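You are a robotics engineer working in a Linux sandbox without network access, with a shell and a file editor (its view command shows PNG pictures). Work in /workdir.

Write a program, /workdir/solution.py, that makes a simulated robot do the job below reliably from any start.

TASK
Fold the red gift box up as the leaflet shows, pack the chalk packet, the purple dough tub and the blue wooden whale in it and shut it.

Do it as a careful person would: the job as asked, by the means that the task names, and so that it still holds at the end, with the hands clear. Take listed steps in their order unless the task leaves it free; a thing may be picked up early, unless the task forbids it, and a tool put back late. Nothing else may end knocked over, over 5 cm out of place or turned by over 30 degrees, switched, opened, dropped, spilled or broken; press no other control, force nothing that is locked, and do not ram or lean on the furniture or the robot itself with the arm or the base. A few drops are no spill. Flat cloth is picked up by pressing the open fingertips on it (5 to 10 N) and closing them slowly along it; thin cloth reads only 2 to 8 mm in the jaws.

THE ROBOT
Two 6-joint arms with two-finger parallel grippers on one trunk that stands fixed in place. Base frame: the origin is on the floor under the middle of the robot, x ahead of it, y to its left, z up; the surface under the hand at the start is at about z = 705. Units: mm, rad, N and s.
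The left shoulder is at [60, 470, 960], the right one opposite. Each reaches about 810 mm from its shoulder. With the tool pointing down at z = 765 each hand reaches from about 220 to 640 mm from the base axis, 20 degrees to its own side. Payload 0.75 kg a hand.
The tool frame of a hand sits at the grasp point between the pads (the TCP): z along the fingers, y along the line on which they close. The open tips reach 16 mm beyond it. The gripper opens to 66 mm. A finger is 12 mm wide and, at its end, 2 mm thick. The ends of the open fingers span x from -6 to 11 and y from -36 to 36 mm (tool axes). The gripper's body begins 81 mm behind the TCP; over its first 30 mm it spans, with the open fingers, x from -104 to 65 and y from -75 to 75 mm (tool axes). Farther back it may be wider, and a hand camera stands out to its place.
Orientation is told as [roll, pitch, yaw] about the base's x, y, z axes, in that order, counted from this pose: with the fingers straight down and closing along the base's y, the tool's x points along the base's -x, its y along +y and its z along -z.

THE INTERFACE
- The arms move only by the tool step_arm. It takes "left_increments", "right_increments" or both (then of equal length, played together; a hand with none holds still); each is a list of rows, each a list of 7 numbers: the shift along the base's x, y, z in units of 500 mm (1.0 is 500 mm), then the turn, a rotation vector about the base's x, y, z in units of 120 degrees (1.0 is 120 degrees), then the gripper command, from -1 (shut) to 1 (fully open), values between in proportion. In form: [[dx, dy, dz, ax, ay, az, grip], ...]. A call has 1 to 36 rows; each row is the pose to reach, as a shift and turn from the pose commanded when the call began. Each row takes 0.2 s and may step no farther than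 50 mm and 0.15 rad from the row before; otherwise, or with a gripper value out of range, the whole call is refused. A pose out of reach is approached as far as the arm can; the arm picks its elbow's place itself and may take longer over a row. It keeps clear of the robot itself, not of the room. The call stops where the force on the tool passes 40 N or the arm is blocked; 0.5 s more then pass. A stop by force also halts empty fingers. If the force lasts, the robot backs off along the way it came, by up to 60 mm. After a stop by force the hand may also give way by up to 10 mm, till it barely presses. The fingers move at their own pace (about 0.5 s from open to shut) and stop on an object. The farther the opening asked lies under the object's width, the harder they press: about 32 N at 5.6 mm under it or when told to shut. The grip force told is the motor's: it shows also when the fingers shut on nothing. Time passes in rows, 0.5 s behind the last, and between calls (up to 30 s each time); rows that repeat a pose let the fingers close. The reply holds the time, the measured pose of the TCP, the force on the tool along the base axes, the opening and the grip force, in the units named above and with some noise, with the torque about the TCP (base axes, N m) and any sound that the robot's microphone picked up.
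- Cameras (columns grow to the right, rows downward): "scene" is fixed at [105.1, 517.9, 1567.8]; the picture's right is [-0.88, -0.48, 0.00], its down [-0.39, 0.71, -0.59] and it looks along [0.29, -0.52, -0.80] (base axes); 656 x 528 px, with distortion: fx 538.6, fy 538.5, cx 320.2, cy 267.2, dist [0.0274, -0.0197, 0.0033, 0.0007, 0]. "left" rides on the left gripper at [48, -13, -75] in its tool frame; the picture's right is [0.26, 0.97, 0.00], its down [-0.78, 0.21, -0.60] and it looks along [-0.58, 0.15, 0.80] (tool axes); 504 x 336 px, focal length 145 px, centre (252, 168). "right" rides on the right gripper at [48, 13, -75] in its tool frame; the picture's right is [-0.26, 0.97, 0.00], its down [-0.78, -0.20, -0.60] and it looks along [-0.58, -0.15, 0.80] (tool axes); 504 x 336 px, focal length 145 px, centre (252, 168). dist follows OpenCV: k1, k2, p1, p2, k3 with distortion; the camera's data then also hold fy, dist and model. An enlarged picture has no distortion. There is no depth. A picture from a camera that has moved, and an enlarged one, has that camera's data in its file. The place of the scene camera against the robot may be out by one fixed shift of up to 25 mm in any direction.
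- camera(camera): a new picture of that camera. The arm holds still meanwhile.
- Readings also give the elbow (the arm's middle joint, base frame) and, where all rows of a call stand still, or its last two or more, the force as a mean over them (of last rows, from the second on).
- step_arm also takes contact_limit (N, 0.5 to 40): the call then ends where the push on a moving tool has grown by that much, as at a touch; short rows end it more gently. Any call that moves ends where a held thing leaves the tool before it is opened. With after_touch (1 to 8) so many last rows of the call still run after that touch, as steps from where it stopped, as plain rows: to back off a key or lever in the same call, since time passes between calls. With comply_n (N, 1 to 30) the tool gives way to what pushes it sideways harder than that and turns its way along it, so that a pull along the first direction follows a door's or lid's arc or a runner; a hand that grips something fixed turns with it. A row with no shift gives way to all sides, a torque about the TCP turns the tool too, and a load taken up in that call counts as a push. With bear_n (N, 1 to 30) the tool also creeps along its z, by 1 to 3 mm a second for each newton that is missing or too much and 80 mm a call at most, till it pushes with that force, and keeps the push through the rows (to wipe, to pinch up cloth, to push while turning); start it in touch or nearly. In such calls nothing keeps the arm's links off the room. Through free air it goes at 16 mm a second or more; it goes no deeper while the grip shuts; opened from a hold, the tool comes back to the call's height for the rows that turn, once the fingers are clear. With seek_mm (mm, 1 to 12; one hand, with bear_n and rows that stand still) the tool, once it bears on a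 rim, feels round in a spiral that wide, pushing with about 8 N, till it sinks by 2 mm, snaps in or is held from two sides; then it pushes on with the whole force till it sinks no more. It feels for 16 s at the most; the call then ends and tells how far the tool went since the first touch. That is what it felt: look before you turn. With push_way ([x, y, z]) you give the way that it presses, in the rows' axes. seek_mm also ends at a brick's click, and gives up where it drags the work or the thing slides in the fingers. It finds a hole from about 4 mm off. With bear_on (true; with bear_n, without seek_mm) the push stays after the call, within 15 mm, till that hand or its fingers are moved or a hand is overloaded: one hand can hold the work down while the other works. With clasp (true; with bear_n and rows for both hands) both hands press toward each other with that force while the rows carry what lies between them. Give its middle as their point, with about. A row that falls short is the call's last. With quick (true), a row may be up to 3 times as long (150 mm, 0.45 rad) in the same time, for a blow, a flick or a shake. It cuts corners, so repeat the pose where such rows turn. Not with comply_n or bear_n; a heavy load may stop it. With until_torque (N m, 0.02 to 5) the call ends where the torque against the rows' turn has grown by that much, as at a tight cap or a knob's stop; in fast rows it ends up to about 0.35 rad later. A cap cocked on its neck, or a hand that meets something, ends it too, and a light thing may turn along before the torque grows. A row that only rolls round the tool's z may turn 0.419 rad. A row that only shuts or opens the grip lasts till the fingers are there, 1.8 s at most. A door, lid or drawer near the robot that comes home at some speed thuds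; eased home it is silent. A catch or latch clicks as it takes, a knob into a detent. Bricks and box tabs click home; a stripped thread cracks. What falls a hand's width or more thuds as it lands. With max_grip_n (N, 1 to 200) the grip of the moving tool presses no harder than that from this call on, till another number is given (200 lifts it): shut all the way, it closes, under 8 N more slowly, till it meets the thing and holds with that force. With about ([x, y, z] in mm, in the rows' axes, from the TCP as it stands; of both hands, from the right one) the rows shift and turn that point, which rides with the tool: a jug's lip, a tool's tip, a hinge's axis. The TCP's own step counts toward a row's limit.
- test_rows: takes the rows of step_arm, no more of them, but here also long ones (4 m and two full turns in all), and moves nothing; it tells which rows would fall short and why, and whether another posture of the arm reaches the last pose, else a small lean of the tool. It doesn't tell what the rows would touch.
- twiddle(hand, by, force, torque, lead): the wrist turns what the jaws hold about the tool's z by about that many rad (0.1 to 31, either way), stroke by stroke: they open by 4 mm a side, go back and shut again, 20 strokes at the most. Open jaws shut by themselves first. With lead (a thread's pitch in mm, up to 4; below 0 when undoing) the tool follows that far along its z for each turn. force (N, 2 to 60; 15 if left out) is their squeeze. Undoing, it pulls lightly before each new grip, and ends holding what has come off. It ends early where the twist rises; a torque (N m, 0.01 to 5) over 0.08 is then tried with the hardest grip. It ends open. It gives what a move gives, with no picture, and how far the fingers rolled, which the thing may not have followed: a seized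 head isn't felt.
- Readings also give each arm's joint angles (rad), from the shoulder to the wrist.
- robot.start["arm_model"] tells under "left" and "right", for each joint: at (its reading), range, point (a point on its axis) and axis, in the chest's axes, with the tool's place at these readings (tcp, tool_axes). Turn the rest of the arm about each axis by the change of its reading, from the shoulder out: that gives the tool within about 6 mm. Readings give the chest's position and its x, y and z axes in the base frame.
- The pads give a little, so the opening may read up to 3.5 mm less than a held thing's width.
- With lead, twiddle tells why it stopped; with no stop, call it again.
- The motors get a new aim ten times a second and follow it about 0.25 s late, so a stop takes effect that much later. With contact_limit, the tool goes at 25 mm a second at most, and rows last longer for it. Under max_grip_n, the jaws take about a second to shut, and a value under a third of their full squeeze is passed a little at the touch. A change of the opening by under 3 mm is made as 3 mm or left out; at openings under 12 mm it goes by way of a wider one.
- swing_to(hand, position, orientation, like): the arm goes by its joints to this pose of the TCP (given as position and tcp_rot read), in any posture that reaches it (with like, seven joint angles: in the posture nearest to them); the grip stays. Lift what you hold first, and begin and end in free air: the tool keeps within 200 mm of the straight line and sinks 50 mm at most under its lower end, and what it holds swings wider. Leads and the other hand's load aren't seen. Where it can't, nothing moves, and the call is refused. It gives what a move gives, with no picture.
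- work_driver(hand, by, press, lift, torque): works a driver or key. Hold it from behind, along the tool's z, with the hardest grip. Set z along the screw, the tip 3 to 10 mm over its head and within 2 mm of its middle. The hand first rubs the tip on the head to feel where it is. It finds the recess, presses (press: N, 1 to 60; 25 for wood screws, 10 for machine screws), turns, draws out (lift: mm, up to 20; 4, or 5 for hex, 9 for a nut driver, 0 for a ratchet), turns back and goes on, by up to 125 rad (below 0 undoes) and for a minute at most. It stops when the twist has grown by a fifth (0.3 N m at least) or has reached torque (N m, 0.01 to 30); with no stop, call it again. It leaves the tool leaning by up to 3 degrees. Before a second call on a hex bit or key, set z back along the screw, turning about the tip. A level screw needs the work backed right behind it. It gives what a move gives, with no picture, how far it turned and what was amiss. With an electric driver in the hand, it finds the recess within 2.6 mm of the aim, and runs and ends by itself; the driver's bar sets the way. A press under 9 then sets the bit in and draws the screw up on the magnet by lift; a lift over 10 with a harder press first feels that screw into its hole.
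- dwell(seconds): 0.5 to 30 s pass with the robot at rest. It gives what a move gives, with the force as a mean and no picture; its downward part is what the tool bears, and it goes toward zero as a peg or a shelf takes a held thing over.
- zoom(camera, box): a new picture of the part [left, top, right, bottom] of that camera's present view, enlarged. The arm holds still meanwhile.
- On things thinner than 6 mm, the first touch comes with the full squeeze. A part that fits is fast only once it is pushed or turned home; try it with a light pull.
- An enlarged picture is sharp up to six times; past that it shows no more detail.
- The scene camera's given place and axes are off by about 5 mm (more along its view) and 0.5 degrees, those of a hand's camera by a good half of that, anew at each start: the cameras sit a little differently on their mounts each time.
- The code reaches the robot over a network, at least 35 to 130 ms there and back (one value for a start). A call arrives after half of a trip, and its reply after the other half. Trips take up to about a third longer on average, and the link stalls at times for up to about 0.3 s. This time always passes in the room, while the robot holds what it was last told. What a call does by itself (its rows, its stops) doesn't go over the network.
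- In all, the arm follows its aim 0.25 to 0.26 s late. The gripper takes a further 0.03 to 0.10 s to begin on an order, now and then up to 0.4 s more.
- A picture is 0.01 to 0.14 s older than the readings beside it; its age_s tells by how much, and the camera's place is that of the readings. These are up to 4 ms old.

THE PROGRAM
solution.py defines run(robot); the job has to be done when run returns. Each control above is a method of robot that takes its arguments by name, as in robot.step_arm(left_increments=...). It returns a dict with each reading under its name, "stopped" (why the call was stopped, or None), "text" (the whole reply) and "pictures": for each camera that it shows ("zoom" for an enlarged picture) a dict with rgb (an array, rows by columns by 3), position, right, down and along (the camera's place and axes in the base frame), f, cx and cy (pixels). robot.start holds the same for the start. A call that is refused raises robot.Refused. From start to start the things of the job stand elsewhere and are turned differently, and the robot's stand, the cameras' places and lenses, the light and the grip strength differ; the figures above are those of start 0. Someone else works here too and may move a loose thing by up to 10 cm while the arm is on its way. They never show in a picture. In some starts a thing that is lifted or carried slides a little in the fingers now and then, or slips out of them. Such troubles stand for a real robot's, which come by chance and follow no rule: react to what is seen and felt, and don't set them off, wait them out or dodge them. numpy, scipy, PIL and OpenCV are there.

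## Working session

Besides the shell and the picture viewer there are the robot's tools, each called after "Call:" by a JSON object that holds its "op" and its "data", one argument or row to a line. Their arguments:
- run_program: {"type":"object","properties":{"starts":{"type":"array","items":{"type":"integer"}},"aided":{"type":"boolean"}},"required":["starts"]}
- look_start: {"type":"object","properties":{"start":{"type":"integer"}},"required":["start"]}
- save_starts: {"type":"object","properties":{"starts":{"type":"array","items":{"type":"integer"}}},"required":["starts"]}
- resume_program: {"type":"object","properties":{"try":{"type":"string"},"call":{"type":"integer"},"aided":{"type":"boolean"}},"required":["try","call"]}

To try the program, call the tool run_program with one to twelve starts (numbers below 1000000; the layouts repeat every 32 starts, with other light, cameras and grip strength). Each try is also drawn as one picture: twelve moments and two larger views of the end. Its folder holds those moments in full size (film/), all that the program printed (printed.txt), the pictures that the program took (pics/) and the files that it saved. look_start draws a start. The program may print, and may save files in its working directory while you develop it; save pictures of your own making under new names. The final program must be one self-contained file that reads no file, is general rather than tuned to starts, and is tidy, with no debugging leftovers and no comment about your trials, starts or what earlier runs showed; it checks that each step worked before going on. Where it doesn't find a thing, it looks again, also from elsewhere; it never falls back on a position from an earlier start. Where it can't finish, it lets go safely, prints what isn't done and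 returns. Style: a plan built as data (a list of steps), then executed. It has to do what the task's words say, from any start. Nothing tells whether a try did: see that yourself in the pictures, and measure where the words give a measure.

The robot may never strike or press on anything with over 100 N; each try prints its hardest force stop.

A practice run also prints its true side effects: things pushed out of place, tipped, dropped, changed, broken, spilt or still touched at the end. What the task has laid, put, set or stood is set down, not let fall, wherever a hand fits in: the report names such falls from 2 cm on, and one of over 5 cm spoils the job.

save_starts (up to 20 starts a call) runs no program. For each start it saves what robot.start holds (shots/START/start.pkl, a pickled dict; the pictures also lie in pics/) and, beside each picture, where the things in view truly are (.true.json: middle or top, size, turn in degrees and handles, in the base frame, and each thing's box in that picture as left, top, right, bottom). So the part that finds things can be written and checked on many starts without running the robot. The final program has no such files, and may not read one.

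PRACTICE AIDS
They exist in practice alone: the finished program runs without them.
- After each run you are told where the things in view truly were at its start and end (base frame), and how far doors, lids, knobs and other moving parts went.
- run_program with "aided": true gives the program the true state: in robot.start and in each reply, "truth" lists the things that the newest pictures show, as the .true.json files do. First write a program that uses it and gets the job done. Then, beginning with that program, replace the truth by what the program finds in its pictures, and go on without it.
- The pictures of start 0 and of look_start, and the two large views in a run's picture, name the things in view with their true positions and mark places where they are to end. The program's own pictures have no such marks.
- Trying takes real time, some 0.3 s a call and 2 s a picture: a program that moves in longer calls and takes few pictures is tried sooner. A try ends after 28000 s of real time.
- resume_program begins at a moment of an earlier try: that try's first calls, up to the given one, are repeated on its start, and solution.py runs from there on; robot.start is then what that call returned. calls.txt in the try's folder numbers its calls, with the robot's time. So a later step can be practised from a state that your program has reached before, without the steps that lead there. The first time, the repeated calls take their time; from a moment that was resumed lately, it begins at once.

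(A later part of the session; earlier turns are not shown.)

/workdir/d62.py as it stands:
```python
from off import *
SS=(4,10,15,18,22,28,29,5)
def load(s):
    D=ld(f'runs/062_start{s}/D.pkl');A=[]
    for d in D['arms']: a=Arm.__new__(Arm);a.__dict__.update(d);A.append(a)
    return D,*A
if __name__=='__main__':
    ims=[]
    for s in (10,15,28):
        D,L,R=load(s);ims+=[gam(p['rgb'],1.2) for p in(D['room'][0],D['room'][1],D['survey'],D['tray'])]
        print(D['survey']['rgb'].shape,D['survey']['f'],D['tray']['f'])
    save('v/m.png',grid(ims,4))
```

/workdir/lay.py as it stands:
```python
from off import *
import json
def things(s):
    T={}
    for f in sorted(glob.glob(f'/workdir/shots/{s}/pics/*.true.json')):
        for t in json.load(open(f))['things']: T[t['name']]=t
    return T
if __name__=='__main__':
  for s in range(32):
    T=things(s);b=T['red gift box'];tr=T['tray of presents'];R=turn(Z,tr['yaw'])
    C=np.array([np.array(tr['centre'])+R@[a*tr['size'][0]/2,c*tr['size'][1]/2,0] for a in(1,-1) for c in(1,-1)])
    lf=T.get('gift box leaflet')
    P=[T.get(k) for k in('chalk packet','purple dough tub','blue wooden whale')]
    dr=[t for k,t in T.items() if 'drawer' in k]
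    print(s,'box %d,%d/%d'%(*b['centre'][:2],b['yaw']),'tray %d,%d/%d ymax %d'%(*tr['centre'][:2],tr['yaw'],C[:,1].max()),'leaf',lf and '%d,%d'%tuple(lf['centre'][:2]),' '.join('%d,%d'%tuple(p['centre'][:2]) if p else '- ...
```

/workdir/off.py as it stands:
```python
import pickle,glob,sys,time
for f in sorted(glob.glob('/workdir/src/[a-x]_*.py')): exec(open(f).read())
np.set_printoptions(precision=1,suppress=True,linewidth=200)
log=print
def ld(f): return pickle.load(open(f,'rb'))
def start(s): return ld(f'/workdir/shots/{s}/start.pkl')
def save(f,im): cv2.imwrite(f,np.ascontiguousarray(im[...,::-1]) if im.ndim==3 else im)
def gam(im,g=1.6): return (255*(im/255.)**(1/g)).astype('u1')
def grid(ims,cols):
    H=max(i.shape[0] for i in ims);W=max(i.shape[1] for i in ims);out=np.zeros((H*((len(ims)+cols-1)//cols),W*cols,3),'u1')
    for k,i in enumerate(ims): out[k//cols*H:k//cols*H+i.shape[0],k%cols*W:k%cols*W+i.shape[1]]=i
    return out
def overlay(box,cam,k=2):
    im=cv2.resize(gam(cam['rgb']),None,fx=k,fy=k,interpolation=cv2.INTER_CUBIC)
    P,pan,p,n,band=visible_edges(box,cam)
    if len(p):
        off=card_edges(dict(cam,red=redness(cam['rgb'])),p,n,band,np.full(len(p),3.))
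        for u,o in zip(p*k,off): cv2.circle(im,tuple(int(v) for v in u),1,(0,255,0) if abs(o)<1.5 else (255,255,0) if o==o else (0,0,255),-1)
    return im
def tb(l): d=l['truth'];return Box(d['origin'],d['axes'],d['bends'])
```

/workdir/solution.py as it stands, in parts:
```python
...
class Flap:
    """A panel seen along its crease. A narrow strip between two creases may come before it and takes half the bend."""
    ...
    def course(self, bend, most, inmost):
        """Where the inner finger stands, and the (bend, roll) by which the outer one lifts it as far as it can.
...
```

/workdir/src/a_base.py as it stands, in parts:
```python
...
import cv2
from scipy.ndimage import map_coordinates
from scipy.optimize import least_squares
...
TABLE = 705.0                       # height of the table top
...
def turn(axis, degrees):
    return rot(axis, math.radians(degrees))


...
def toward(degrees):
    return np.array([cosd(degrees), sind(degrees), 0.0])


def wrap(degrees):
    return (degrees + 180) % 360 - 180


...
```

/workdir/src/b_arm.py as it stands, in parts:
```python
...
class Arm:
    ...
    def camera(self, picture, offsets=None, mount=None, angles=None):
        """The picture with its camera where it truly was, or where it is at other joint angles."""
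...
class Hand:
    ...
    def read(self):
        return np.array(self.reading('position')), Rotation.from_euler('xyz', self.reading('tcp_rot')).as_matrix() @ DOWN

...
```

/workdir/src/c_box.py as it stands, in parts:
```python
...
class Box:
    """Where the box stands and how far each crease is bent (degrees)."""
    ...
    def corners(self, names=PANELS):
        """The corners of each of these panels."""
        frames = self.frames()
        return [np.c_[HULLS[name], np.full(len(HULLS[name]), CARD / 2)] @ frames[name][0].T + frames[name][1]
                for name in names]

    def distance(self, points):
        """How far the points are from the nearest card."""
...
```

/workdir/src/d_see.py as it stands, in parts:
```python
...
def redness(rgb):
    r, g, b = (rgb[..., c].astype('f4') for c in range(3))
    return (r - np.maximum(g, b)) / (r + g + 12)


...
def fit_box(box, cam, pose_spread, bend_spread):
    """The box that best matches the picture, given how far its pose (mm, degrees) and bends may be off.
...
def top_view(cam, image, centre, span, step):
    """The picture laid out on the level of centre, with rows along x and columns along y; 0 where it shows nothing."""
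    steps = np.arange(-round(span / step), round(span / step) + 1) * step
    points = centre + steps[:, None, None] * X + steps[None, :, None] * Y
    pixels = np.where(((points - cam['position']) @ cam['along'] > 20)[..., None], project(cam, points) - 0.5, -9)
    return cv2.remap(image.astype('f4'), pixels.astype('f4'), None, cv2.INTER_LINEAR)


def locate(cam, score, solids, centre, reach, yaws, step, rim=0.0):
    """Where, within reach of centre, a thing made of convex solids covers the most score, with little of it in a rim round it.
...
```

View /workdir/start0/pics/000_scene.png

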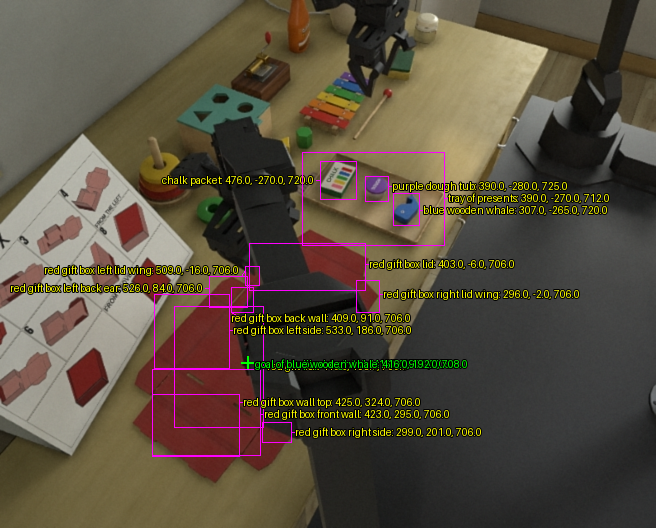

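```bash
cd /workdir && for n in 059 060 061; do d=$(ls -d runs/${n}_* | head -1); echo "=== $d"; awk '/^def run\(robot\)/{f=1} f' $d/solution.py | cut -c1-260; done; ls runs/058_start21 runs/058_start21/pics | head -40; python3 lay.py
```

```text
=== runs/059_start21
def run(robot):
    s=restore(robot,'058_start21/st/501');L,R=s.left,s.right
    R.swing(np.array([330,-300,1000.]),DOWN)
    T=truebox();s.box=Box(T.origin+(13,-1,0),T.axes,T.bends);to=Box([425,350,705],turn(Z,180),T.bends)
    P=[b.section('right side',1,0).pose(0,25,0,g,0) for b,g in((s.box,40),(to,0))];P=[(p+30*Y,r,g) for p,r,g in P];log(P[0][1][:,0],L.arm.margin(P))
    L.swing(P[0][0]+110*Z,P[0][1]);L.fly(raised(P[0],50),P[0],within=1.5);L.move((None,None,0),(None,),(None,),max_grip_n=20)
    L.move(raised((*P[0][:2],0),1.5),raised(P[1],1.5),(None,),step=15,swivel=.05);L.move((None,None,40),(None,),raised((*P[1][:2],40),60));s.box=to
    spot=np.array([385,35,705.])
    for k,w,hh,(x,y,a) in(('chalk packet',50,8,(-39,0,-90)),('purple dough tub',49,12,(38,36,-90)),('blue wooden whale',38,8,(40,-24,180))):
        L.swing(np.array([300,400,1000.]),DOWN);s.zoom(np.array([450,-100,705]),200)
        t=thing(k);c=np.array([*t['centre'][:2],710+hh])+(8,0,0);long=dirv(t['yaw'])
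        pick(R,c,long,20,w,10);put(R,spot+hh*Z+(8,0,0),-Y,20,w,22);R.swing(np.array([330,-300,1000.]),DOWN)
        s.zoom(spot,120);t=thing(k);log(t)
        pick(L,np.array([*t['centre'][:2],705+hh])+(11,0,0),-dirv(t['yaw']),20,w,10)
        L.move(raised(L.goal,20),(L.goal[0]+(-150,60,20),),(L.goal[0]+(-150,130,62),),carrying=True) if 0 else None
        L.move(raised(L.goal,20),(np.array([275,60,760.]),),(np.array([275,300,795.]),),carrying=True)
        put(L,s.box.at(x,y,3+hh),s.box.axes@dirv(a),20,w,0);s.zoom(s.box.origin,200);log(thing(k),tstate())
    L.swing(np.array([300,500,1000.]),DOWN);s.zoom(s.box.origin,200);mark(s,'packed')
=== runs/060_start21
def run(robot):
    s=restore(robot,'058_start21/st/501');L,R=s.left,s.right
    R.swing(np.array([330,-300,1000.]),DOWN)
    T=truebox();s.box=Box(T.origin+(13,-1,0),T.axes,T.bends);to=Box([425,350,705],turn(Z,180),T.bends)
    P=[b.section('right side',1,0).pose(0,25,0,g,0) for b,g in((s.box,40),(to,0))];P=[(p+30*Y,r,g) for p,r,g in P]
    L.swing(P[0][0]+110*Z,P[0][1]);L.fly(raised(P[0],50),P[0],within=1.5);L.move((None,None,0),(None,),(None,),max_grip_n=20)
    L.move(raised((*P[0][:2],0),1.5),raised(P[1],1.5),(None,),step=15,swivel=.05);L.move((None,None,40),(None,),raised((*P[1][:2],40),200));s.box=to
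    s.zoom(s.box.origin,200);T=truebox();s.box=Box(T.origin+(13,-1,0),T.axes,T.bends);log(tstate(),piv());mark(s,'slid')
    def plan(flip):
        sec=s.box.section('back wall',flip);b,l=T.bends['back wall'],T.bends['lid'];C=lidpoint(b,l,143)
        W=[(C+(12,45),0),(C+(12,-30),0),(lidpoint(58,14,143)+(2,-35),0),(lidpoint(72,17,108),0),(lidpoint(80,35,108),0),(lidpoint(86,60,108),10),(lidpoint(87,72,108),20)]
        return sec,[sec.pose(*p,r,66,1) for p,r in W]
    flip=max((1,-1),key=lambda f:L.arm.margin(plan(f)[1]));sec,P=plan(flip);log(flip,L.arm.margin(P))
    L.swing(P[0][0]+20*Z,P[0][1]);L.fly(P[0],P[1])
    for p in P[2:]:
        L.move(p,step=6,swivel=.05);s.zoom(s.box.origin+60*Z,200);s.st('p',sec)
    mark(s,'near')
=== runs/061_start21
def run(robot):
    s=restore(robot,'060_start21/st/510');L,R=s.left,s.right;T=truebox()
    def plan(flip):
        sec=s.box.section('back wall',flip);b,l=T.bends['back wall'],T.bends['lid'];C=lidpoint(b,l,143)
        def on(p,roll,d=20,off=0): return (p+d*np.array([sind(roll),-cosd(roll)])+off*np.array([cosd(roll),sind(roll)]),roll)
        W=[on(C+(0,50),30,off=12),on(C,30,off=12),on(lidpoint(56,16,143),35),on(lidpoint(57,33,143),40),on(lidpoint(62,48,143),42),on(lidpoint(72,58,143),42),(lidpoint(82,66,120),32),(lidpoint(87,73,120),22)]
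        return sec,[sec.pose(*p,r,66,1) for p,r in W]
    flip=max((1,-1),key=lambda f:L.arm.margin(plan(f)[1]));sec,P=plan(flip);log(flip,L.arm.margin(P))
    L.swing(P[0][0]+20*Z,P[0][1]);L.fly(P[0],P[1])
    for p in P[2:]:
        L.move(p,step=6,swivel=.05);s.zoom(s.box.origin+90*Z,200);s.st('p',sec)
    mark(s,'near')
runs/058_start21:
calls.txt
film
film.png
log.txt
pics
printed.txt
solution.py
st

runs/058_start21/pics:
553_zoom.json
553_zoom.png
561_zoom.json
561_zoom.png
563_zoom.json
563_zoom.png
565_zoom.json
565_zoom.png
568_zoom.json
568_zoom.png
570_zoom.json
570_zoom.png
574_zoom.json
574_zoom.png
578_zoom.json
578_zoom.png
0 box 416,193/176 tray 390,-270/-90 ymax -190 leaf None 476,-270 390,-280 307,-265 dL 848 819 775
1 box 394,283/177 tray 385,-172/-96 ymax -78 leaf None 470,-182 384,-182 303,-158 dL 770 728 673
2 box 489,360/161 tray 487,-94/-97 ymax 1 leaf None 572,-105 486,-104 405,-79 dL 769 714 648
3 box 451,280/149 tray 440,-172/-98 ymax -73 leaf None 526,-184 439,-181 359,-154 dL 803 753 691
4 box 451,312/-17 tray 510,-127/-91 ymax -44 leaf None 596,-128 510,-137 427,-120 dL 803 755 694
5 box 451,171/-174 tray 387,-254/-91 ymax -171 leaf None 473,-256 387,-264 304,-248 dL 835 803 758
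6 box 481,361/-170 tray 485,-77/-99 ymax 23 leaf None 570,-90 483,-87 403,-59 dL 757 699 630
7 box 395,219/160 tray 382,-218/-99 ymax -117 leaf None 467,-232 381,-228 301,-200 dL 811 768 712
8 box 410,224/-16 tray 438,-101/-91 ymax -18 leaf None 524,-102 438,-111 355,-95 dL 736 693 637
9 box 371,198/179 tray 390,-278/-90 ymax -198 leaf None 476,-278 390,-288 307,-273 dL 855 826 782
10 box 314,355/-158 tray 327,-48/98 ymax 50 leaf 616,423 242,-60 326,-38 411,-42 dL 560 573 620
11 box 391,165/178 tray 433,-272/-92 ymax -187 leaf None 519,-275 432,-282 350,-264 dL 875 838 789
12 box 436,268/-7 tray 487,-120/107 ymax -4 leaf None 405,-145 484,-110 568,-100 dL 705 718 763
13 box 520,326/168 tray 532,-121/-93 ymax -34 leaf None 618,-125 531,-131 449,-111 dL 815 763 699
14 box 320,302/-171 tray 338,-125/-84 ymax -31 leaf None 424,-116 339,-135 255,-128 dL 689 666 628
15 box 504,239/153 tray 488,-162/-82 ymax -63 leaf None 573,-151 489,-172 405,-168 dL 805 772 725
16 box 382,343/172 tray 403,-136/-95 ymax -44 leaf None 489,-144 402,-146 321,-124 dL 749 704 648
17 box 443,235/165 tray 490,-170/-90 ymax -89 leaf None 576,-170 490,-180 407,-165 dL 822 779 723
18 box 308,161/-148 tray 320,-281/-108 ymax -163 leaf None 402,-308 317,-291 242,-250 dL 849 803 742
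19 box 471,308/158 tray 440,-114/-91 ymax -31 leaf None 526,-116 440,-124 357,-108 dL 748 705 649
20 box 357,278/28 tray 390,-120/-90 ymax -39 leaf 675,370 476,-120 390,-130 307,-115 dL 721 684 635
21 box 464,389/176 tray 483,-108/-86 ymax -18 leaf None 569,-102 484,-118 400,-109 dL 765 724 671
22 box 469,274/5 tray 455,-124/-154 ymax 32 leaf None 493,-201 446,-128 422,-47 dL 798 711 631
23 box 340,249/6 tray 384,-85/-89 ymax -2 leaf None 470,-84 384,-95 301,-81 dL 689 651 601
24 box 343,344/-177 tray 382,-64/-95 ymax 27 leaf 661,419 468,-71 382,-74 300,-51 dL 677 632 573
25 box 456,179/-180 tray 403,-233/-95 ymax -141 leaf None 489,-240 402,-243 320,-221 dL 829 790 738
26 box 367,186/141 tray 390,-220/-90 ymax -140 leaf None 476,-220 390,-230 307,-215 dL 805 773 728
27 box 463,394/-179 tray 436,-94/-99 ymax 6 leaf None 521,-107 435,-104 355,-77 dL 738 685 621
28 box 315,407/-150 tray 339,-64/-92 ymax 20 leaf None 425,-67 338,-74 256,-56 dL 649 610 561
29 box 504,307/-6 tray 414,-169/-72 ymax -51 leaf None 495,-142 417,-179 333,-190 dL 750 740 714
30 box 366,238/145 tray 389,-179/-88 ymax -94 leaf None 475,-177 389,-189 306,-177 dL 768 736 692Traceback (most recent call last):
  File "/workdir/lay.py", line 10, in <module>
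    T=things(s);b=T['red gift box'];tr=T['tray of presents'];R=turn(Z,tr['yaw'])
                                       ~^^^^^^^^^^^^^^^^^^^^
KeyError: 'tray of presents'
```

```bash
cd /workdir && cat > t.py <<'E'
from d62 import *
ims=[]
for s in (10,15,18,29):
    D,L,R=load(s)
    for arm,p in((L,D['first']),(L,D['room'][0]),(L,D['room'][1]),(R,D['rfirst'])):
        cam=arm.camera(p);v=top_view(cam,cam['rgb'],np.array([500,150,TABLE]),600,4)[50:-50]
        v=gam(v.astype('u1'),1.2)[::-1,::-1].copy()
        for x in(200,400,600,800): cv2.line(v,(0,100-(x-500)//4),(6,100-(x-500)//4),(255,255,0))
        ims.append(v)
    print([ (arm.camera(p)['position']).round() for arm,p in((L,D['first']),(L,D['room'][0]),(L,D['room'][1]),(R,D['rfirst']))])
save('v/m.png',grid(ims,4))
E
python3 t.py
```

```text
[array([ 348.,  269., 1114.]), array([ 504.,  408., 1113.]), array([ 443.,  157., 1099.]), array([ 405., -208., 1117.])]
[array([ 349.,  259., 1116.]), array([ 505.,  405., 1114.]), array([ 444.,  156., 1101.]), array([ 408., -211., 1112.])]
[array([ 346.,  261., 1111.]), array([ 501.,  403., 1115.]), array([ 440.,  153., 1101.]), array([ 411., -212., 1119.])]
[array([ 345.,  262., 1111.]), array([ 504.,  409., 1113.]), array([ 444.,  160., 1099.]), array([ 414., -211., 1111.])]
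```

View /workdir/v/m.png

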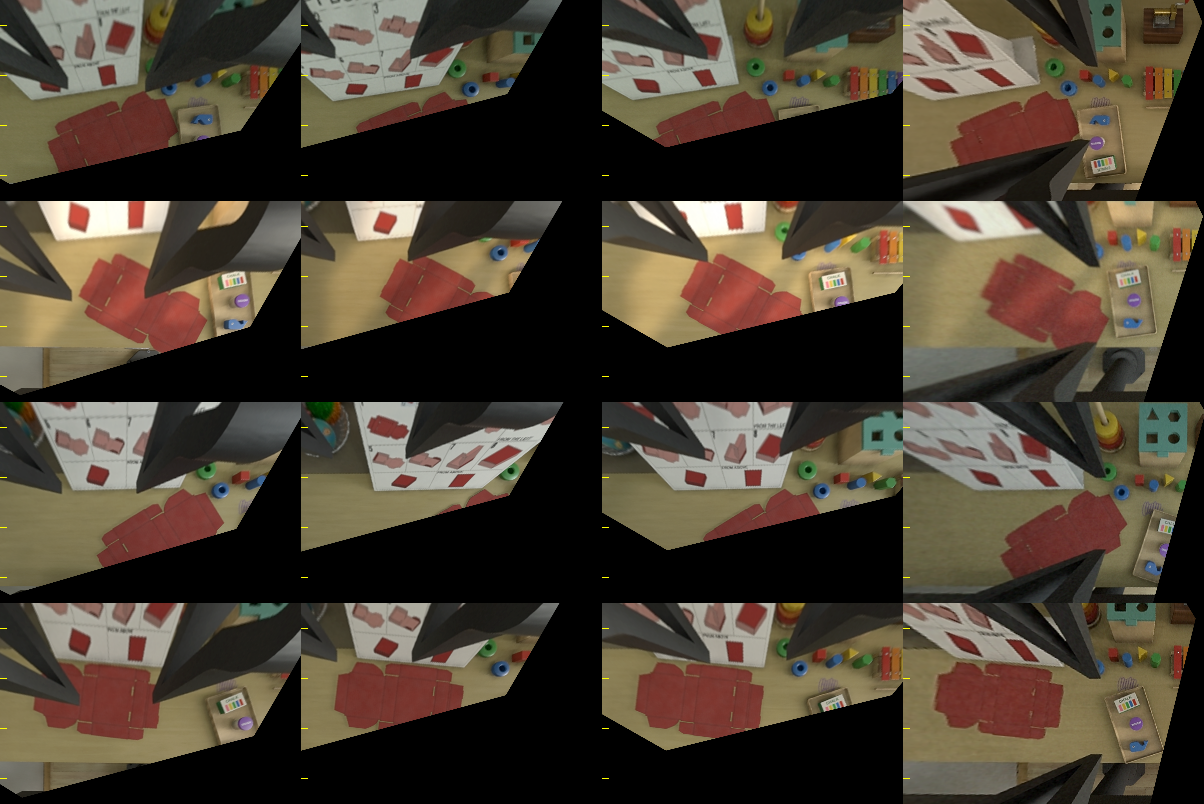

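```bash
cd /workdir && cat > t.py <<'E'
from d62 import *
for L,strip,most,inm in((51.5,0,160,-34),(51.5,0,135,-23),(43,0,160,-30),(50.5,6.8,80,-56),(58,0,92,-23)):
    f=Flap(L,strip);print(L,inm,[(b,round(f.course(b,most,inm)[0]),round(f.course(b,most,inm)[1][-1][0])) for b in(0,10,15,20,25,30,35,40,45,50,60,75)])
D,L,R=load(10)
print(L.shoulder,L.upper,L.fore,L.hand,L.limits)
for k in('chalk packet','purple dough tub','blue wooden whale','tray of presents','gift box leaflet'): print({a:b for a,b in D['truth'][k].items() if a!='box'})
print(D['truth'].keys())
ims=[]
for s in (10,15,18,29,4,22):
    D,L,R=load(s);cam=R.camera(D['tray']);c=np.array(D['truth']['tray of presents']['centre'])
    ims.append(gam(top_view(cam,cam['rgb'],np.array([*c[:2],715]),180,1).astype('u1'),1.2)[::-1,::-1])
save('v/m.png',grid(ims,3))
E
python3 t.py; for n in 034 036 038 040 041 042; do d=$(ls -d runs/${n}_* | head -1); echo "=== $d"; awk '/^def run\(robot\)/{f=1} f' $d/solution.py | cut -c1-200; done
```

```text
51.5 -34 [(0, -10, 48), (10, -12, 58), (15, -13, 75), (20, -15, 83), (25, -17, 160), (30, -19, 160), (35, -22, 160), (40, -25, 160), (45, -28, 160), (50, -31, 160), (60, -34, 160), (75, -34, 160)]
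51.5 -23 [(0, -10, 48), (10, -12, 58), (15, -13, 75), (20, -15, 83), (25, -17, 135), (30, -19, 135), (35, -22, 135), (40, -23, 135), (45, -23, 135), (50, -23, 135), (60, -23, 135), (75, -23, 135)]
43 -30 [(0, -19, 57), (10, -20, 70), (15, -21, 87), (20, -22, 160), (25, -24, 160), (30, -26, 160), (35, -28, 160), (40, -30, 160), (45, -30, 160), (50, -30, 160), (60, -30, 160), (75, -30, 160)]
50.5 -56 [(0, -5, 45), (10, -6, 67), (15, -7, 75), (20, -9, 80), (25, -11, 82), (30, -13, 80), (35, -16, 80), (40, -19, 80), (45, -23, 80), (50, -26, 80), (60, -34, 80), (75, -47, 80)]
58 -23 [(0, -4, 42), (10, -6, 64), (15, -7, 69), (20, -9, 77), (25, -11, 85), (30, -14, 92), (35, -17, 92), (40, -20, 92), (45, -23, 92), (50, -23, 92), (60, -23, 92), (75, -23, 92)]
[ 60. 470. 960.] 305.8445029749595 300.0445800210362 199.71234313381834 [[-3.1  3.1]
 [-1.6  1.4]
 [-0.2  2.9]
 [-3.1  3.1]
 [-1.8  2.2]
 [-3.1  3.1]]
{'name': 'chalk packet', 'centre': [242.0, -60.0, 720.0], 'size': [85.0, 50.0, 20.0], 'yaw': 103.0, 'tilt': 0, 'foot_top_z': [710.0, 730.0]}
{'name': 'purple dough tub', 'centre': [326.0, -38.0, 725.0], 'size': [49.0, 49.0, 30.0], 'yaw': 98.0, 'tilt': 0, 'foot_top_z': [710.0, 740.0]}
{'name': 'blue wooden whale', 'centre': [411.0, -42.0, 720.0], 'size': [71.0, 38.0, 20.0], 'yaw': 90.0, 'tilt': 0, 'foot_top_z': [710.0, 730.0]}
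{'name': 'tray of presents', 'centre': [327.0, -48.0, 712.0], 'size': [160.0, 270.0, 14.0], 'yaw': 98.0, 'tilt': 0, 'foot_top_z': [705.0, 719.0]}
{'name': 'gift box leaflet', 'centre': [616.0, 423.0, 838.0], 'size': [420.0, 193.0, 265.0], 'yaw': -81.0, 'tilt': 0, 'foot_top_z': [705.0, 970.0]}
dict_keys(['box', 'chalk packet', 'inside', 'purple dough tub', 'blue wooden whale', 'tray of presents', 'right lid wing', 'lid flap', 'lid', 'right back ear', 'gift box leaflet', 'left front ear', 'left side', 'back wall', 'front wall', 'blue stacking ring', 'glockenspiel mallet', 'sponge', 'wall top', 'left back ear', 'inner wall', 'toy glockenspiel', 'left lid wing', 'right side', 'right front ear', 'green hexagon block', 'green stacking ring', 'red cube block', 'yellow triangle block', 'blue cylinder block'])
=== runs/034_start21
def run(robot):
    s=restore(robot,'032_start21/st/102');h=s.left;DEV['grip']=8;DEV['pics']=1
    for e in('right front','left front','left back','right back'): s.ear(e+' ear',142)
    mark(s,'ears')
=== runs/036_start21
def run(robot):
    s=restore(robot,'035_start21/st/222');h=s.left
    def plan(flip):
        sec=s.box.section('front wall',flip);r,t=s.box.frames()['inner wall']
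        E=sec.local(r@[0,-185,0]+t);T=E+(11.7,-5.7)
        W=[(T+(12,25),30,66),(T+(6,9),30,66),(T,30,66),((-6,74),30,66),((-29,60),10,66),((-35,42),-10,66),((-28,24),-5,48),((-17,15),0,27),((-9,14),0,10)]
        return sec,[sec.pose(*p,r,g) for p,r,g in W]
    flip=max((1,-1),key=lambda f:h.arm.margin(plan(f)[1]))
    s.look(s.box.section('front wall',flip).pose(-30,0,0,66));sec,P=plan(flip);log(h.arm.margin(P))
    h.fly(raised(P[0],20),P[0],P[1],within=1.5)
    for p in P[2:]:
        h.move(p,step=4,swivel=.05,max_grip_n=15);s.zoom(sec.point(0,30),130);s.st('p',sec)
    h.move((None,None,0),(None,),(None,),max_grip_n=25);s.zoom(sec.point(0,30),130);s.st('p',sec)
    h.move((None,None,30),(None,),raised((*h.goal[:2],30),70))
    s.box.bends.update({'front wall':90,'wall top':90,'inner wall':90});s.bent.update({k:15 for k in s.bent})
    s.zoom(sec.point(0,30),130);s.st('up');mark(s,'rolled')
=== runs/038_start21
def run(robot):
    s=restore(robot,'035_start21/st/222');h=s.left
    def plan(flip):
        sec=s.box.section('front wall',flip);r,t=s.box.frames()['inner wall']
        E=sec.local(r@[0,-185,0]+t);T=E+(11.7,-5.7)
        W=[(T+(12,25),30,66),(T+(6,9),30,66),(T,30,66),((0,73),20,66),((-18,63),-20,66),((-24,60),-22,46),((-49,57),-22,46),((-54.4,52.4),-21,45),
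           ((-61.3,42),-12,42),((-57.4,30),-3,33.5),((-49.4,20.5),0,24),((-41.4,15.4),0,16),((-35.3,13),0,9.8)]
        return sec,[sec.pose(*p,r,g) for p,r,g in W]
    flip=max((1,-1),key=lambda f:h.arm.margin(plan(f)[1]))
    s.look(s.box.section('front wall',flip).pose(-30,0,0,66));sec,P=plan(flip);s.sec=sec
    h.fly(raised(P[0],20),P[0],P[1],within=1.5)
    h.move(*P[2:],step=4,swivel=.05,max_grip_n=20);s.zoom(sec.point(-20,30),130);s.st('p',sec);mark(s,'pinched')
    for push,grip,g in((20,20,8),(28,20,8),(28,30,4),(28,60,0)):
        h.play([(*h.goal[:2],g)]*5,push,max_grip_n=grip);s.zoom(sec.point(-20,30),130);s.st('push',sec)
    for r in(5,10,15,20):
        h.play([(*sec.pose(-35.3,13,r,9.8)[:2],0)]*4,15);s.zoom(sec.point(-20,30),130);s.st('roll',sec)
=== runs/040_start21
def run(robot):
    s=restore(robot,'039_start21/st/177');h=s.left;flap=Flap(50.5,6.8)
    flip=max((1,-1),key=lambda f:h.arm.margin([s.box.section('wall top',f).pose(-18,3,r,30) for r in(0,20,47)]))
    s.look(s.box.section('wall top',flip).pose(-18,3,0,66));sec=s.box.section('wall top',flip)
    r,t=s.box.frames()['inner wall'];E=sec.local(r@[0,-185,0]+t);a=E[0]-OPEN+3.5;log(E,a)
    s.plant(sec.pose(a,3,SQUARE,66),14)
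    def go(P,tag):
        s.bear(P,28);s.zoom(sec.origin,60);s.st(tag,sec)
    G=8.3-a
    go([sec.pose(a,3,r,g) for r,g in zip([-1.5,-1.5,0,4,8,10,10,8,5,2,0,-1.5,-1.5,-1.5],[66,66,*np.linspace(62,G,10),G,G])],'flat')
    for r0,r1,g0,g1 in((-1.5,-1.5,G,G-1),(-1.5,12,G-1,G-3),(12,24,G-3,G-5),(24,36,G-5,G-7),(36,47,G-7,G-9),(47,47,G-9,G-15)):
        go([(*sec.pose(a,3,r,g)[:2],max(0,g-8)) for r,g in zip(np.r_[np.linspace(r0,r1,5),r1],np.r_[np.linspace(g0,g1,5),g1])],'roll')
=== runs/041_start21
def run(robot):
    s=restore(robot,'039_start21/st/177');h=s.left;DEV['pics']=0;DEV['push']=26
    s.root();mark(s,'root')
    s.pinch('wall top',178,Flap(50.5,6.8),-56);mark(s,'top')
    for k in range(3):
        t=s.pinch('front wall',92,Flap(58))
        if t>90: break
    mark(s,'wall')
    for n in('left side','right side'): s.pinch(n,95,inmost=-30)
    mark(s,'nudged')
    s.rollin()
=== runs/042_start21
def run(robot):
    s=restore(robot,'041_start21/st/188');h=s.left;DEV['pics']=0;DEV['push']=24
    for k in range(3):
        t=s.pinch('front wall',92,Flap(58))
        if t>90: break
    mark(s,'wall')
    if s.box.bends['wall top']<0 or truebox().bends['front wall']<30: return
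    for n in('left side','right side'): s.pinch(n,95,inmost=-30)
    mark(s,'nudged')
    s.rollin()
```

View /workdir/v/m.png

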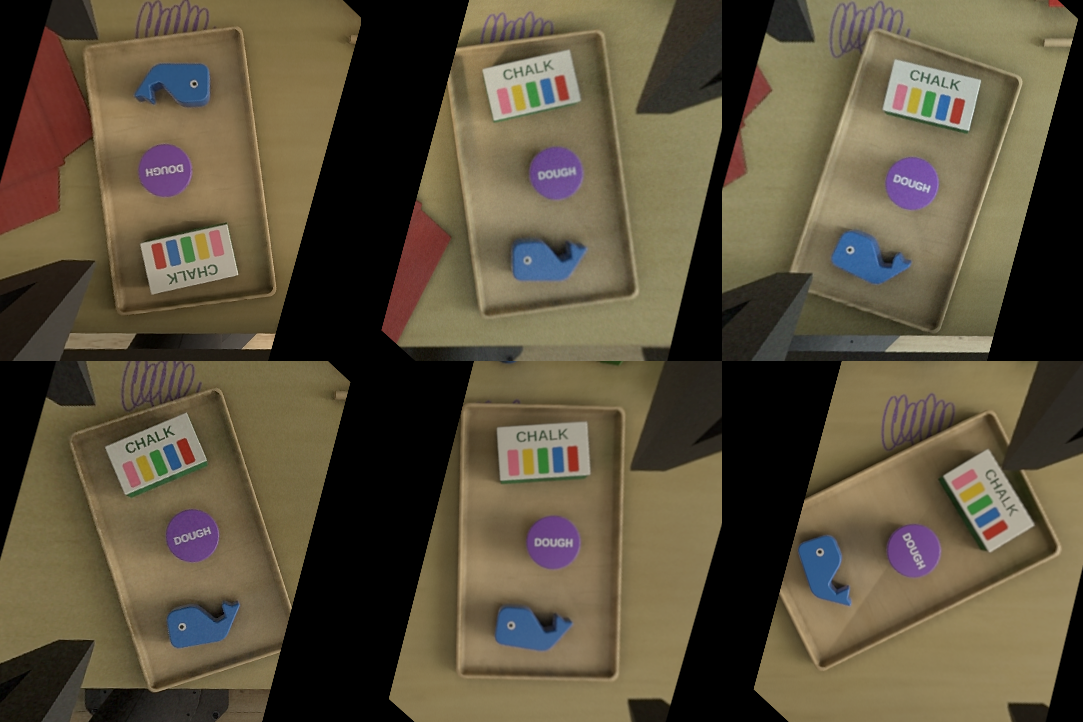

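```bash
cd /workdir && python3 - <<'E'
import re
p='src/a_base.py';s=open(p).read()
s=s.replace("from scipy.ndimage import map_coordinates","from scipy.ndimage import binary_opening, distance_transform_edt, map_coordinates, maximum_filter1d")
open(p,'w').write(s)
E
cat > src/e_room.py <<'E'
# ---------------------------------------------------------------- seeing the presents and the room

def colours(rgb):
    """Which pixels show what colour, judged against the table top so that the light and the camera don't matter."""
    level = 100 * np.log(cv2.GaussianBlur(rgb.astype('f4'), (0, 0), 0.7) + 3)
    tint = np.stack([level[..., 0] - level[..., 1], level[..., 2] - level[..., 1], level.max(-1)], -1)
    usual = np.array([12, -46, 480])
    table = np.median(np.vstack([tint[(np.abs(tint - usual) < (20, 25, 100)).all(-1)], usual]), 0)
    r, b, light = np.moveaxis(tint - table, -1, 0)
    return dict(lit=light > -75, wood=(np.abs(r) < 18) & (np.abs(b) < 24) & (light > -120), red=redness(rgb) > 0.2,
                purple=(r > 12) & (b > 68), blue=(r < -35) & (b > 55), green=(r < -35) & (b < 40),
                white=(np.abs(r + 8) < 18) & (np.abs(b - 48) < 23) & (light > -25))


def prism(outline, low, high):
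    return np.array([(x, y, z) for x, y in outline for z in (low, high)], float)


def block(x, y, low, high):
    return prism([(a, b) for a in x for b in y], low, high)


class Present:
    """A thing to be packed. It is gripped across its y, at a point on its x."""

    def __init__(self, name, solids, paint, symmetry, grip_at, width):
        self.name, self.solids, self.paint, self.symmetry = name, solids, paint, symmetry
        self.grip_at, self.width = grip_at, width

    def find(self, cam, centre, reach):
        """Its place and yaw, or None if it doesn't show within reach of centre."""
        masks = colours(cam['rgb'])
        score = np.select([masks[name] for name in (*self.paint, 'wood', 'red')], [*self.paint.values(), -1, -0.5], -0.1)
        place, yaw, _ = locate(cam, score, self.solids, centre, reach, np.arange(0, self.symmetry, 10), 3, rim=9)
        yaws = yaw + np.arange(-8, 9) * 1.5 if self.symmetry > 10 else [0]
        place, yaw, cover = locate(cam, score, self.solids, place, 8, yaws, 0.7, rim=3)
        return (place, yaw) if cover > 0.35 else None


CHALK = Present('chalk packet', [block((-42.5, 42.5), (-25, 25), 0, 20)], dict(white=1, green=1, blue=0.2), 180, 0, 50)
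TUB = Present('purple dough tub', [prism([24.5 * toward(a)[:2] for a in range(0, 360, 15)], 25, 30)],
              dict(purple=1, white=0), 10, 0, 49)
WHALE = Present('blue wooden whale',
                [prism([(-35, -14), (-30, -19), (16, -18), (30, 2), (14, 0), (-4, 18), (-30, 18), (-35, 12)], 0, 20),
                 prism([(20, 2), (30, 2), (35, 12), (20, 16)], 0, 20)], dict(blue=1), 360, -17, 37)
TRAY = np.array([80.0, 135.0, 14.0])    # half its width and length, and its height
TRAY_FLOOR = 5.0


def find_tray(cam, near):
    """The tray's middle and yaw, from the light line of its rim."""
    grey = np.log(cam['rgb'].sum(2) + 30.0)
    ridge = np.clip(grey - cv2.GaussianBlur(grey, (0, 0), cam['f'] / 80), -0.2, 0.2) * colours(cam['rgb'])['wood']
    (x, y, z), w = TRAY, 3
    rim = [block((s * x, s * (x - w)), (-y, y), z, z) for s in (1, -1)] + [block((-x, x), (s * y, s * (y - w)), z, z) for s in (1, -1)]
    return locate(cam, ridge, rim, np.r_[near[:2], TABLE], 110, np.arange(0, 180, 2), 2)[:2]


class Room:
    """How far each place is from what stands round the work, and where the table can be relied on."""

    CENTRE, SPAN, CELL = np.array([500, 200, TABLE]), 700, 7
    SLOPE = 2.2     # what stands on the table is taken to rise away from the robot as steeply as the leaflet

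    def __init__(self, cams, blank, tray):
        steps = np.arange(-self.SPAN, self.SPAN + 1, self.CELL)
        cells = self.CENTRE + steps[:, None, None] * X + steps[None, :, None] * Y
        self.corner, self.tray = cells[0, 0], tray
        self.tray_corners = block((-TRAY[0], TRAY[0]), (-TRAY[1], TRAY[1]), 0, 0) @ turn(Z, tray[1]).T + tray[0]
        self.front = min(self.tray_corners[:, 0].min() - 10, blank.corners(['floor'])[0][:, 0].min())
        free, seen = blank.distance(cells) < 10, np.zeros(cells.shape[:2], bool)
        for cam in cams:
            masks = colours(cam['rgb'])
            steep = np.linalg.norm((cells - cam['position'])[..., :2], axis=-1) < 1.5 * (cam['position'][2] - TABLE)
            free |= steep & (top_view(cam, masks['wood'], self.CENTRE, self.SPAN, self.CELL) > 0.9)
            seen |= steep & (top_view(cam, masks['lit'], self.CENTRE, self.SPAN, self.CELL) > 0.9)
        standing = seen & ~free & ~self.in_tray(cells, 15) & (cells[..., 0] > self.front + 60)
        height = 40.0 * binary_opening(standing, np.ones((3, 3)))
        for i in range(1, len(steps)):
            before = maximum_filter1d(height[i - 1], 3 if i % 3 == 0 else 1)
            height[i] = np.maximum(height[i], (before + self.SLOPE * self.CELL) * (before > 0))
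        height = np.maximum.reduce([np.minimum(height, 270), 36 * self.in_tray(cells), 145 * (cells[..., 0] < 175)])
        self.clear = distance_transform_edt(np.arange(0, 330, self.CELL) >= height[..., None], sampling=self.CELL)
        self.clear_of_things = distance_transform_edt((height == 0) | (cells[..., 0] < 175), sampling=self.CELL)

    def in_tray(self, points, margin=0.0):
        return (np.abs((points - self.tray[0]) @ turn(Z, self.tray[1]))[..., :2] < TRAY[:2] + margin).all(-1)

    def clearance(self, points):
        index = np.moveaxis((points - self.corner) / self.CELL, -1, 0)
        return map_coordinates(self.clear, index, order=1, mode='nearest') - self.CELL / 2

E
cat > t.py <<'E'
from d62 import *
ims=[]
for s in SS:
    D,L,R=load(s);T=D['truth'];out=[s];t0=time.time()
    cam=R.camera(D['rfirst']);c=np.array([420,-150,710.])
    tub=TUB.find(cam,c,260);out+=['first',tub and (tub[0]-T[TUB.name]['centre'])[:2]]
    cam=R.camera(D['tray']);tray=find_tray(cam,tub[0]);t=T['tray of presents'];out+=['tray',(tray[0]-t['centre'])[:2],wrap(2*(tray[1]-t['yaw']))/2]
    for P,cl in zip((CHALK,TUB,WHALE),D['close']):
        f=P.find(cam,tray[0]+5*Z,200);g=f and P.find(R.camera(cl),f[0],30);t=T[P.name]
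        out+=['|',f and (f[0]-t['centre'])[:2],f and round(wrap((f[1]-t['yaw'])*360/P.symmetry)*P.symmetry/360),g and (g[0]-t['centre'])[:2],g and round(wrap((g[1]-t['yaw'])*360/P.symmetry)*P.symmetry/360)]
    cams=[L.camera(p) for p in D['left']+D['room']]+[R.camera(p) for p in D['right']]
    b=T['box'];box=Box([*b['centre'][:2],TABLE],turn(Z,b['yaw']));cam=L.camera(D['survey']);cam['red']=redness(cam['rgb']);box=fit_box(box,cam,[12,12,3,1,1,3],{})[0]
    room=Room(cams,box,tray);print(*out,'front',round(room.front),'%.1fs'%(time.time()-t0))
    pickle.dump((room.__dict__,box.__dict__),open(f'v/room{s}.pkl','wb'))
    cam=L.camera(D['room'][1]);v=gam(top_view(cam,cam['rgb'],Room.CENTRE,700,7).astype('u1'),1.2)
    for cam in cams[:1]+cams[9:11]:
        w=gam(top_view(cam,cam['rgb'],Room.CENTRE,700,7).astype('u1'),1.2);v=np.where(w.sum(2,keepdims=True)>v.sum(2,keepdims=True),w,v)
    H=(room.clear==0).sum(2)*7;v[...,2]=np.where(H>0,np.clip(110+H/2,0,255),v[...,2]);v[int((room.front-room.corner[0])/7)]=(255,255,0)
    ims.append(cv2.resize(v[35:150,20:190][::-1,::-1],None,fx=1.8,fy=1.8,interpolation=0))
save('v/m.png',grid(ims,4))
E
python3 t.py
```

```text
4 first [-2.6 -1. ] tray [-0.6  1. ] -1.0 | [-0.1  0.4] 0 [-0.8  1.1] -1 | [-1.3  1.8] 1 [-1.3  1.1] 1 | [-2.   2.3] 0 [-1.3  1.6] -1 front 343 1.3s
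10 first [8.7 0.3] tray [ 9.7 -1.7] 0.0 | [9.6 2. ] 0 [9.6 3.6] -2 | [9.1 0.3] 2 [9.8 3.3] 2 | [ 9.2 -0.1] -2 [9.9 2.2] -2 front 182 1.2s
15 first [ 7.3 -3.6] tray [6.3 0.4] 0.0 | [6.4 0. ] 0 None None | [6.7 0.5] 2 [ 5.3 -0.4] 2 | [5.8 0.4] 0 [5.1 1.1] -2 front 339 1.2s
18 first [-0.3 -4.3] tray [ 0.7 -4.3] 0.0 | [-0.8 -3.6] -2 [-0.8 -3.6] 0 | [-0.2 -2.6] -2 [-0.9 -3.3] -2 | [-0.2 -0.9] -2 [-0.9 -1.6] -1 front 158 1.2s
22 first [ 1.9 -0.1] tray [ 0.9 -4.1] 0.0 | [ 1.9 -3. ] 0 [4.2 0. ] 0 | [ 1.6 -2.4] 4 [ 3.9 -0.8] 4 | [ 3. -2.] 0 [ 2.1 -0.6] -1 front 315 1.2s
28 first [1.3 7.7] tray [0.3 7.7] 0.0 | [0.1 8.4] 0 [-0.6  3.8] 0 | [0.6 8.7] 2 [0.6 8. ] 2 | [-0.9 10.8] -3 [-0.9  9.9] 0 front 192 1.1s
29 first [ 2.1 -4.2] tray [ 1.1 -6.2] 0.0 | [ 2.7 -6. ] 0 [ 5.  -6.9] 0 | [ 1.8 -4.5] 2 [ 3.4 -5.4] 2 | [ 0.9 -3.4] -2 [ 0.9 -3.4] 0 front 252 1.1s
5 first [ 7.4 -4.3] tray [ 9.4 -2.3] 1.0 | [ 9.9 -1. ] 0 [ 9.9 -2.4] 0 | [ 9.4 -2. ] 1 [ 7.8 -1.3] 1 | [ 9.6 -0.7] 0 [6.6 0.9] 0 front 251 1.2s
```

View /workdir/v/m.png

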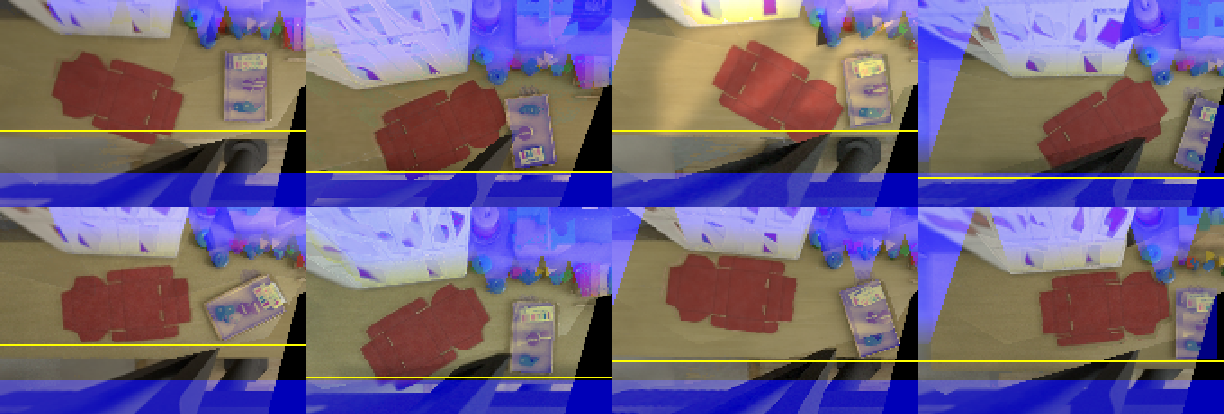

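```bash
cd /workdir && cat > t.py <<'E'
from d62 import *
def paint(rgb):
    m=colours(rgb);im=np.zeros_like(rgb);im[m['lit']]=70
    for k,c in dict(wood=(150,120,60),red=(255,0,0),purple=(200,0,255),blue=(0,0,255),green=(0,255,0),white=(255,255,255)).items(): im[m[k]]=c
    return im
ims=[]
for s,k in((15,0),(28,0),(5,None)):
    D,L,R=load(s);p=D['close'][k] if k is not None else D['room'][0];ims+=[p['rgb'],paint(p['rgb'])]
    print(p['rgb'][100:110,240:250].mean((0,1)))
save('v/m.png',grid(ims,2)[::1])
E
python3 t.py
```

```text
[ 75.4 139.5  74.1]
[ 83.3 112.5 145.5]
[123.5 117.1  96.5]
```

View /workdir/v/m.png

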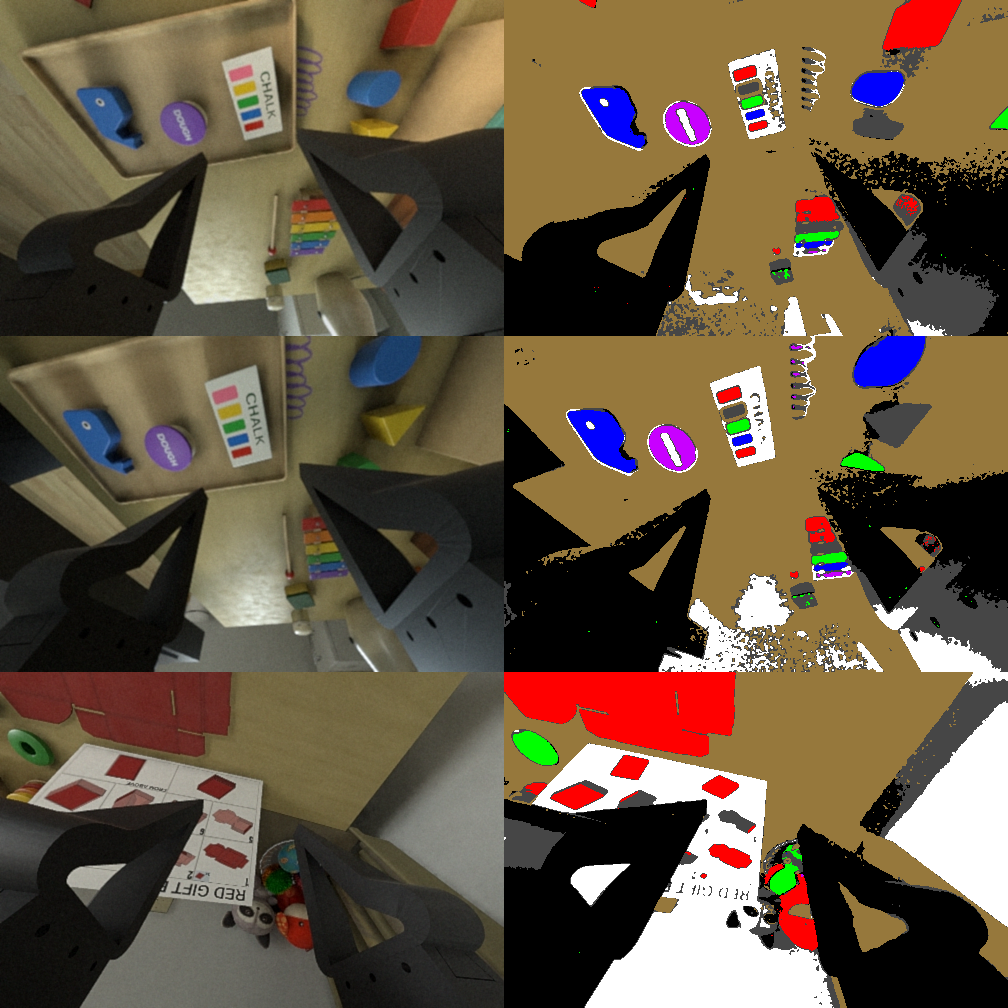

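```bash
cd /workdir && python3 - <<'E'
p='src/e_room.py';s=open(p).read()
s=s.replace("white=(np.abs(r + 8) < 18) & (np.abs(b - 48) < 23) & (light > -25))","white=(np.abs(r + 8) < 18) & (np.abs(b - 42) < 28) & (b + light / 2 > 32))")
s=s.replace("[*self.paint.values(), -1, -0.5], -0.1)","[*self.paint.values(), -0.7, -0.2], 0)")
s=s.replace("if cover > 0.35 else None","if cover > 0.25 else None")
open(p,'w').write(s)
E
cat > t.py <<'E'
from d62 import *
import off
loc=locate
def spy(*a,**k):
    r=loc(*a,**k);global COV;COV=r[2];return r
off.locate=spy
for s in SS:
    D,L,R=load(s);T=D['truth'];out=[s]
    cam=R.camera(D['tray']);c=np.array([*T['tray of presents']['centre'][:2],710])
    for P,cl in zip((CHALK,TUB,WHALE),D['close']):
        t=T[P.name];out+=['|']
        for cm,reach in((R.camera(D['rfirst']),260),(cam,200),(R.camera(cl),130)):
            f=P.find(cm,c,reach);out+=[f and int(np.linalg.norm((f[0]-t['centre'])[:2])),'%.2f'%COV]
        f=P.find(L.camera(D['left'][0]),np.array([430,330,705.]),130);out+=['neg %.2f'%COV]
    print(*out)
E
python3 t.py
```

```text
4 | 1 0.45 0 0.60 1 0.53 neg -0.09 | 2 0.75 1 0.83 1 0.81 neg -0.04 | 2 0.70 3 0.74 2 0.76 neg -0.05
10 | 7 0.57 9 0.61 10 0.56 neg 0.89 | 8 0.75 9 0.84 10 0.82 neg 0.00 | 171 0.61 9 0.73 10 0.76 neg 0.00
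15 | 10 0.52 6 0.55 4 0.59 neg -0.19 | 8 0.71 6 0.79 5 0.76 neg -0.18 | 7 0.76 5 0.71 5 0.78 neg -0.18
18 | 5 0.43 3 0.62 4 0.66 neg 0.62 | 1 0.48 2 0.83 2 0.81 neg 0.00 | 2 0.67 1 0.75 2 0.80 neg -0.01
22 | 2 0.65 3 0.60 3 0.62 neg -0.09 | 2 0.78 3 0.83 3 0.82 neg -0.04 | 5 0.69 3 0.77 3 0.79 neg -0.06
28 | 10 0.62 8 0.65 4 0.67 neg 0.68 | 8 0.67 8 0.83 8 0.80 neg 0.00 | 305 0.60 10 0.74 9 0.77 neg -0.00
29 | 6 0.57 5 0.63 8 0.60 neg -0.01 | 4 0.80 4 0.84 6 0.82 neg 0.00 | 3 0.74 4 0.75 3 0.80 neg 0.00
5 | 8 0.68 10 0.61 11 0.51 neg -0.19 | 7 0.76 9 0.81 7 0.80 neg -0.18 | 319 0.61 9 0.71 7 0.78 neg -0.18
```

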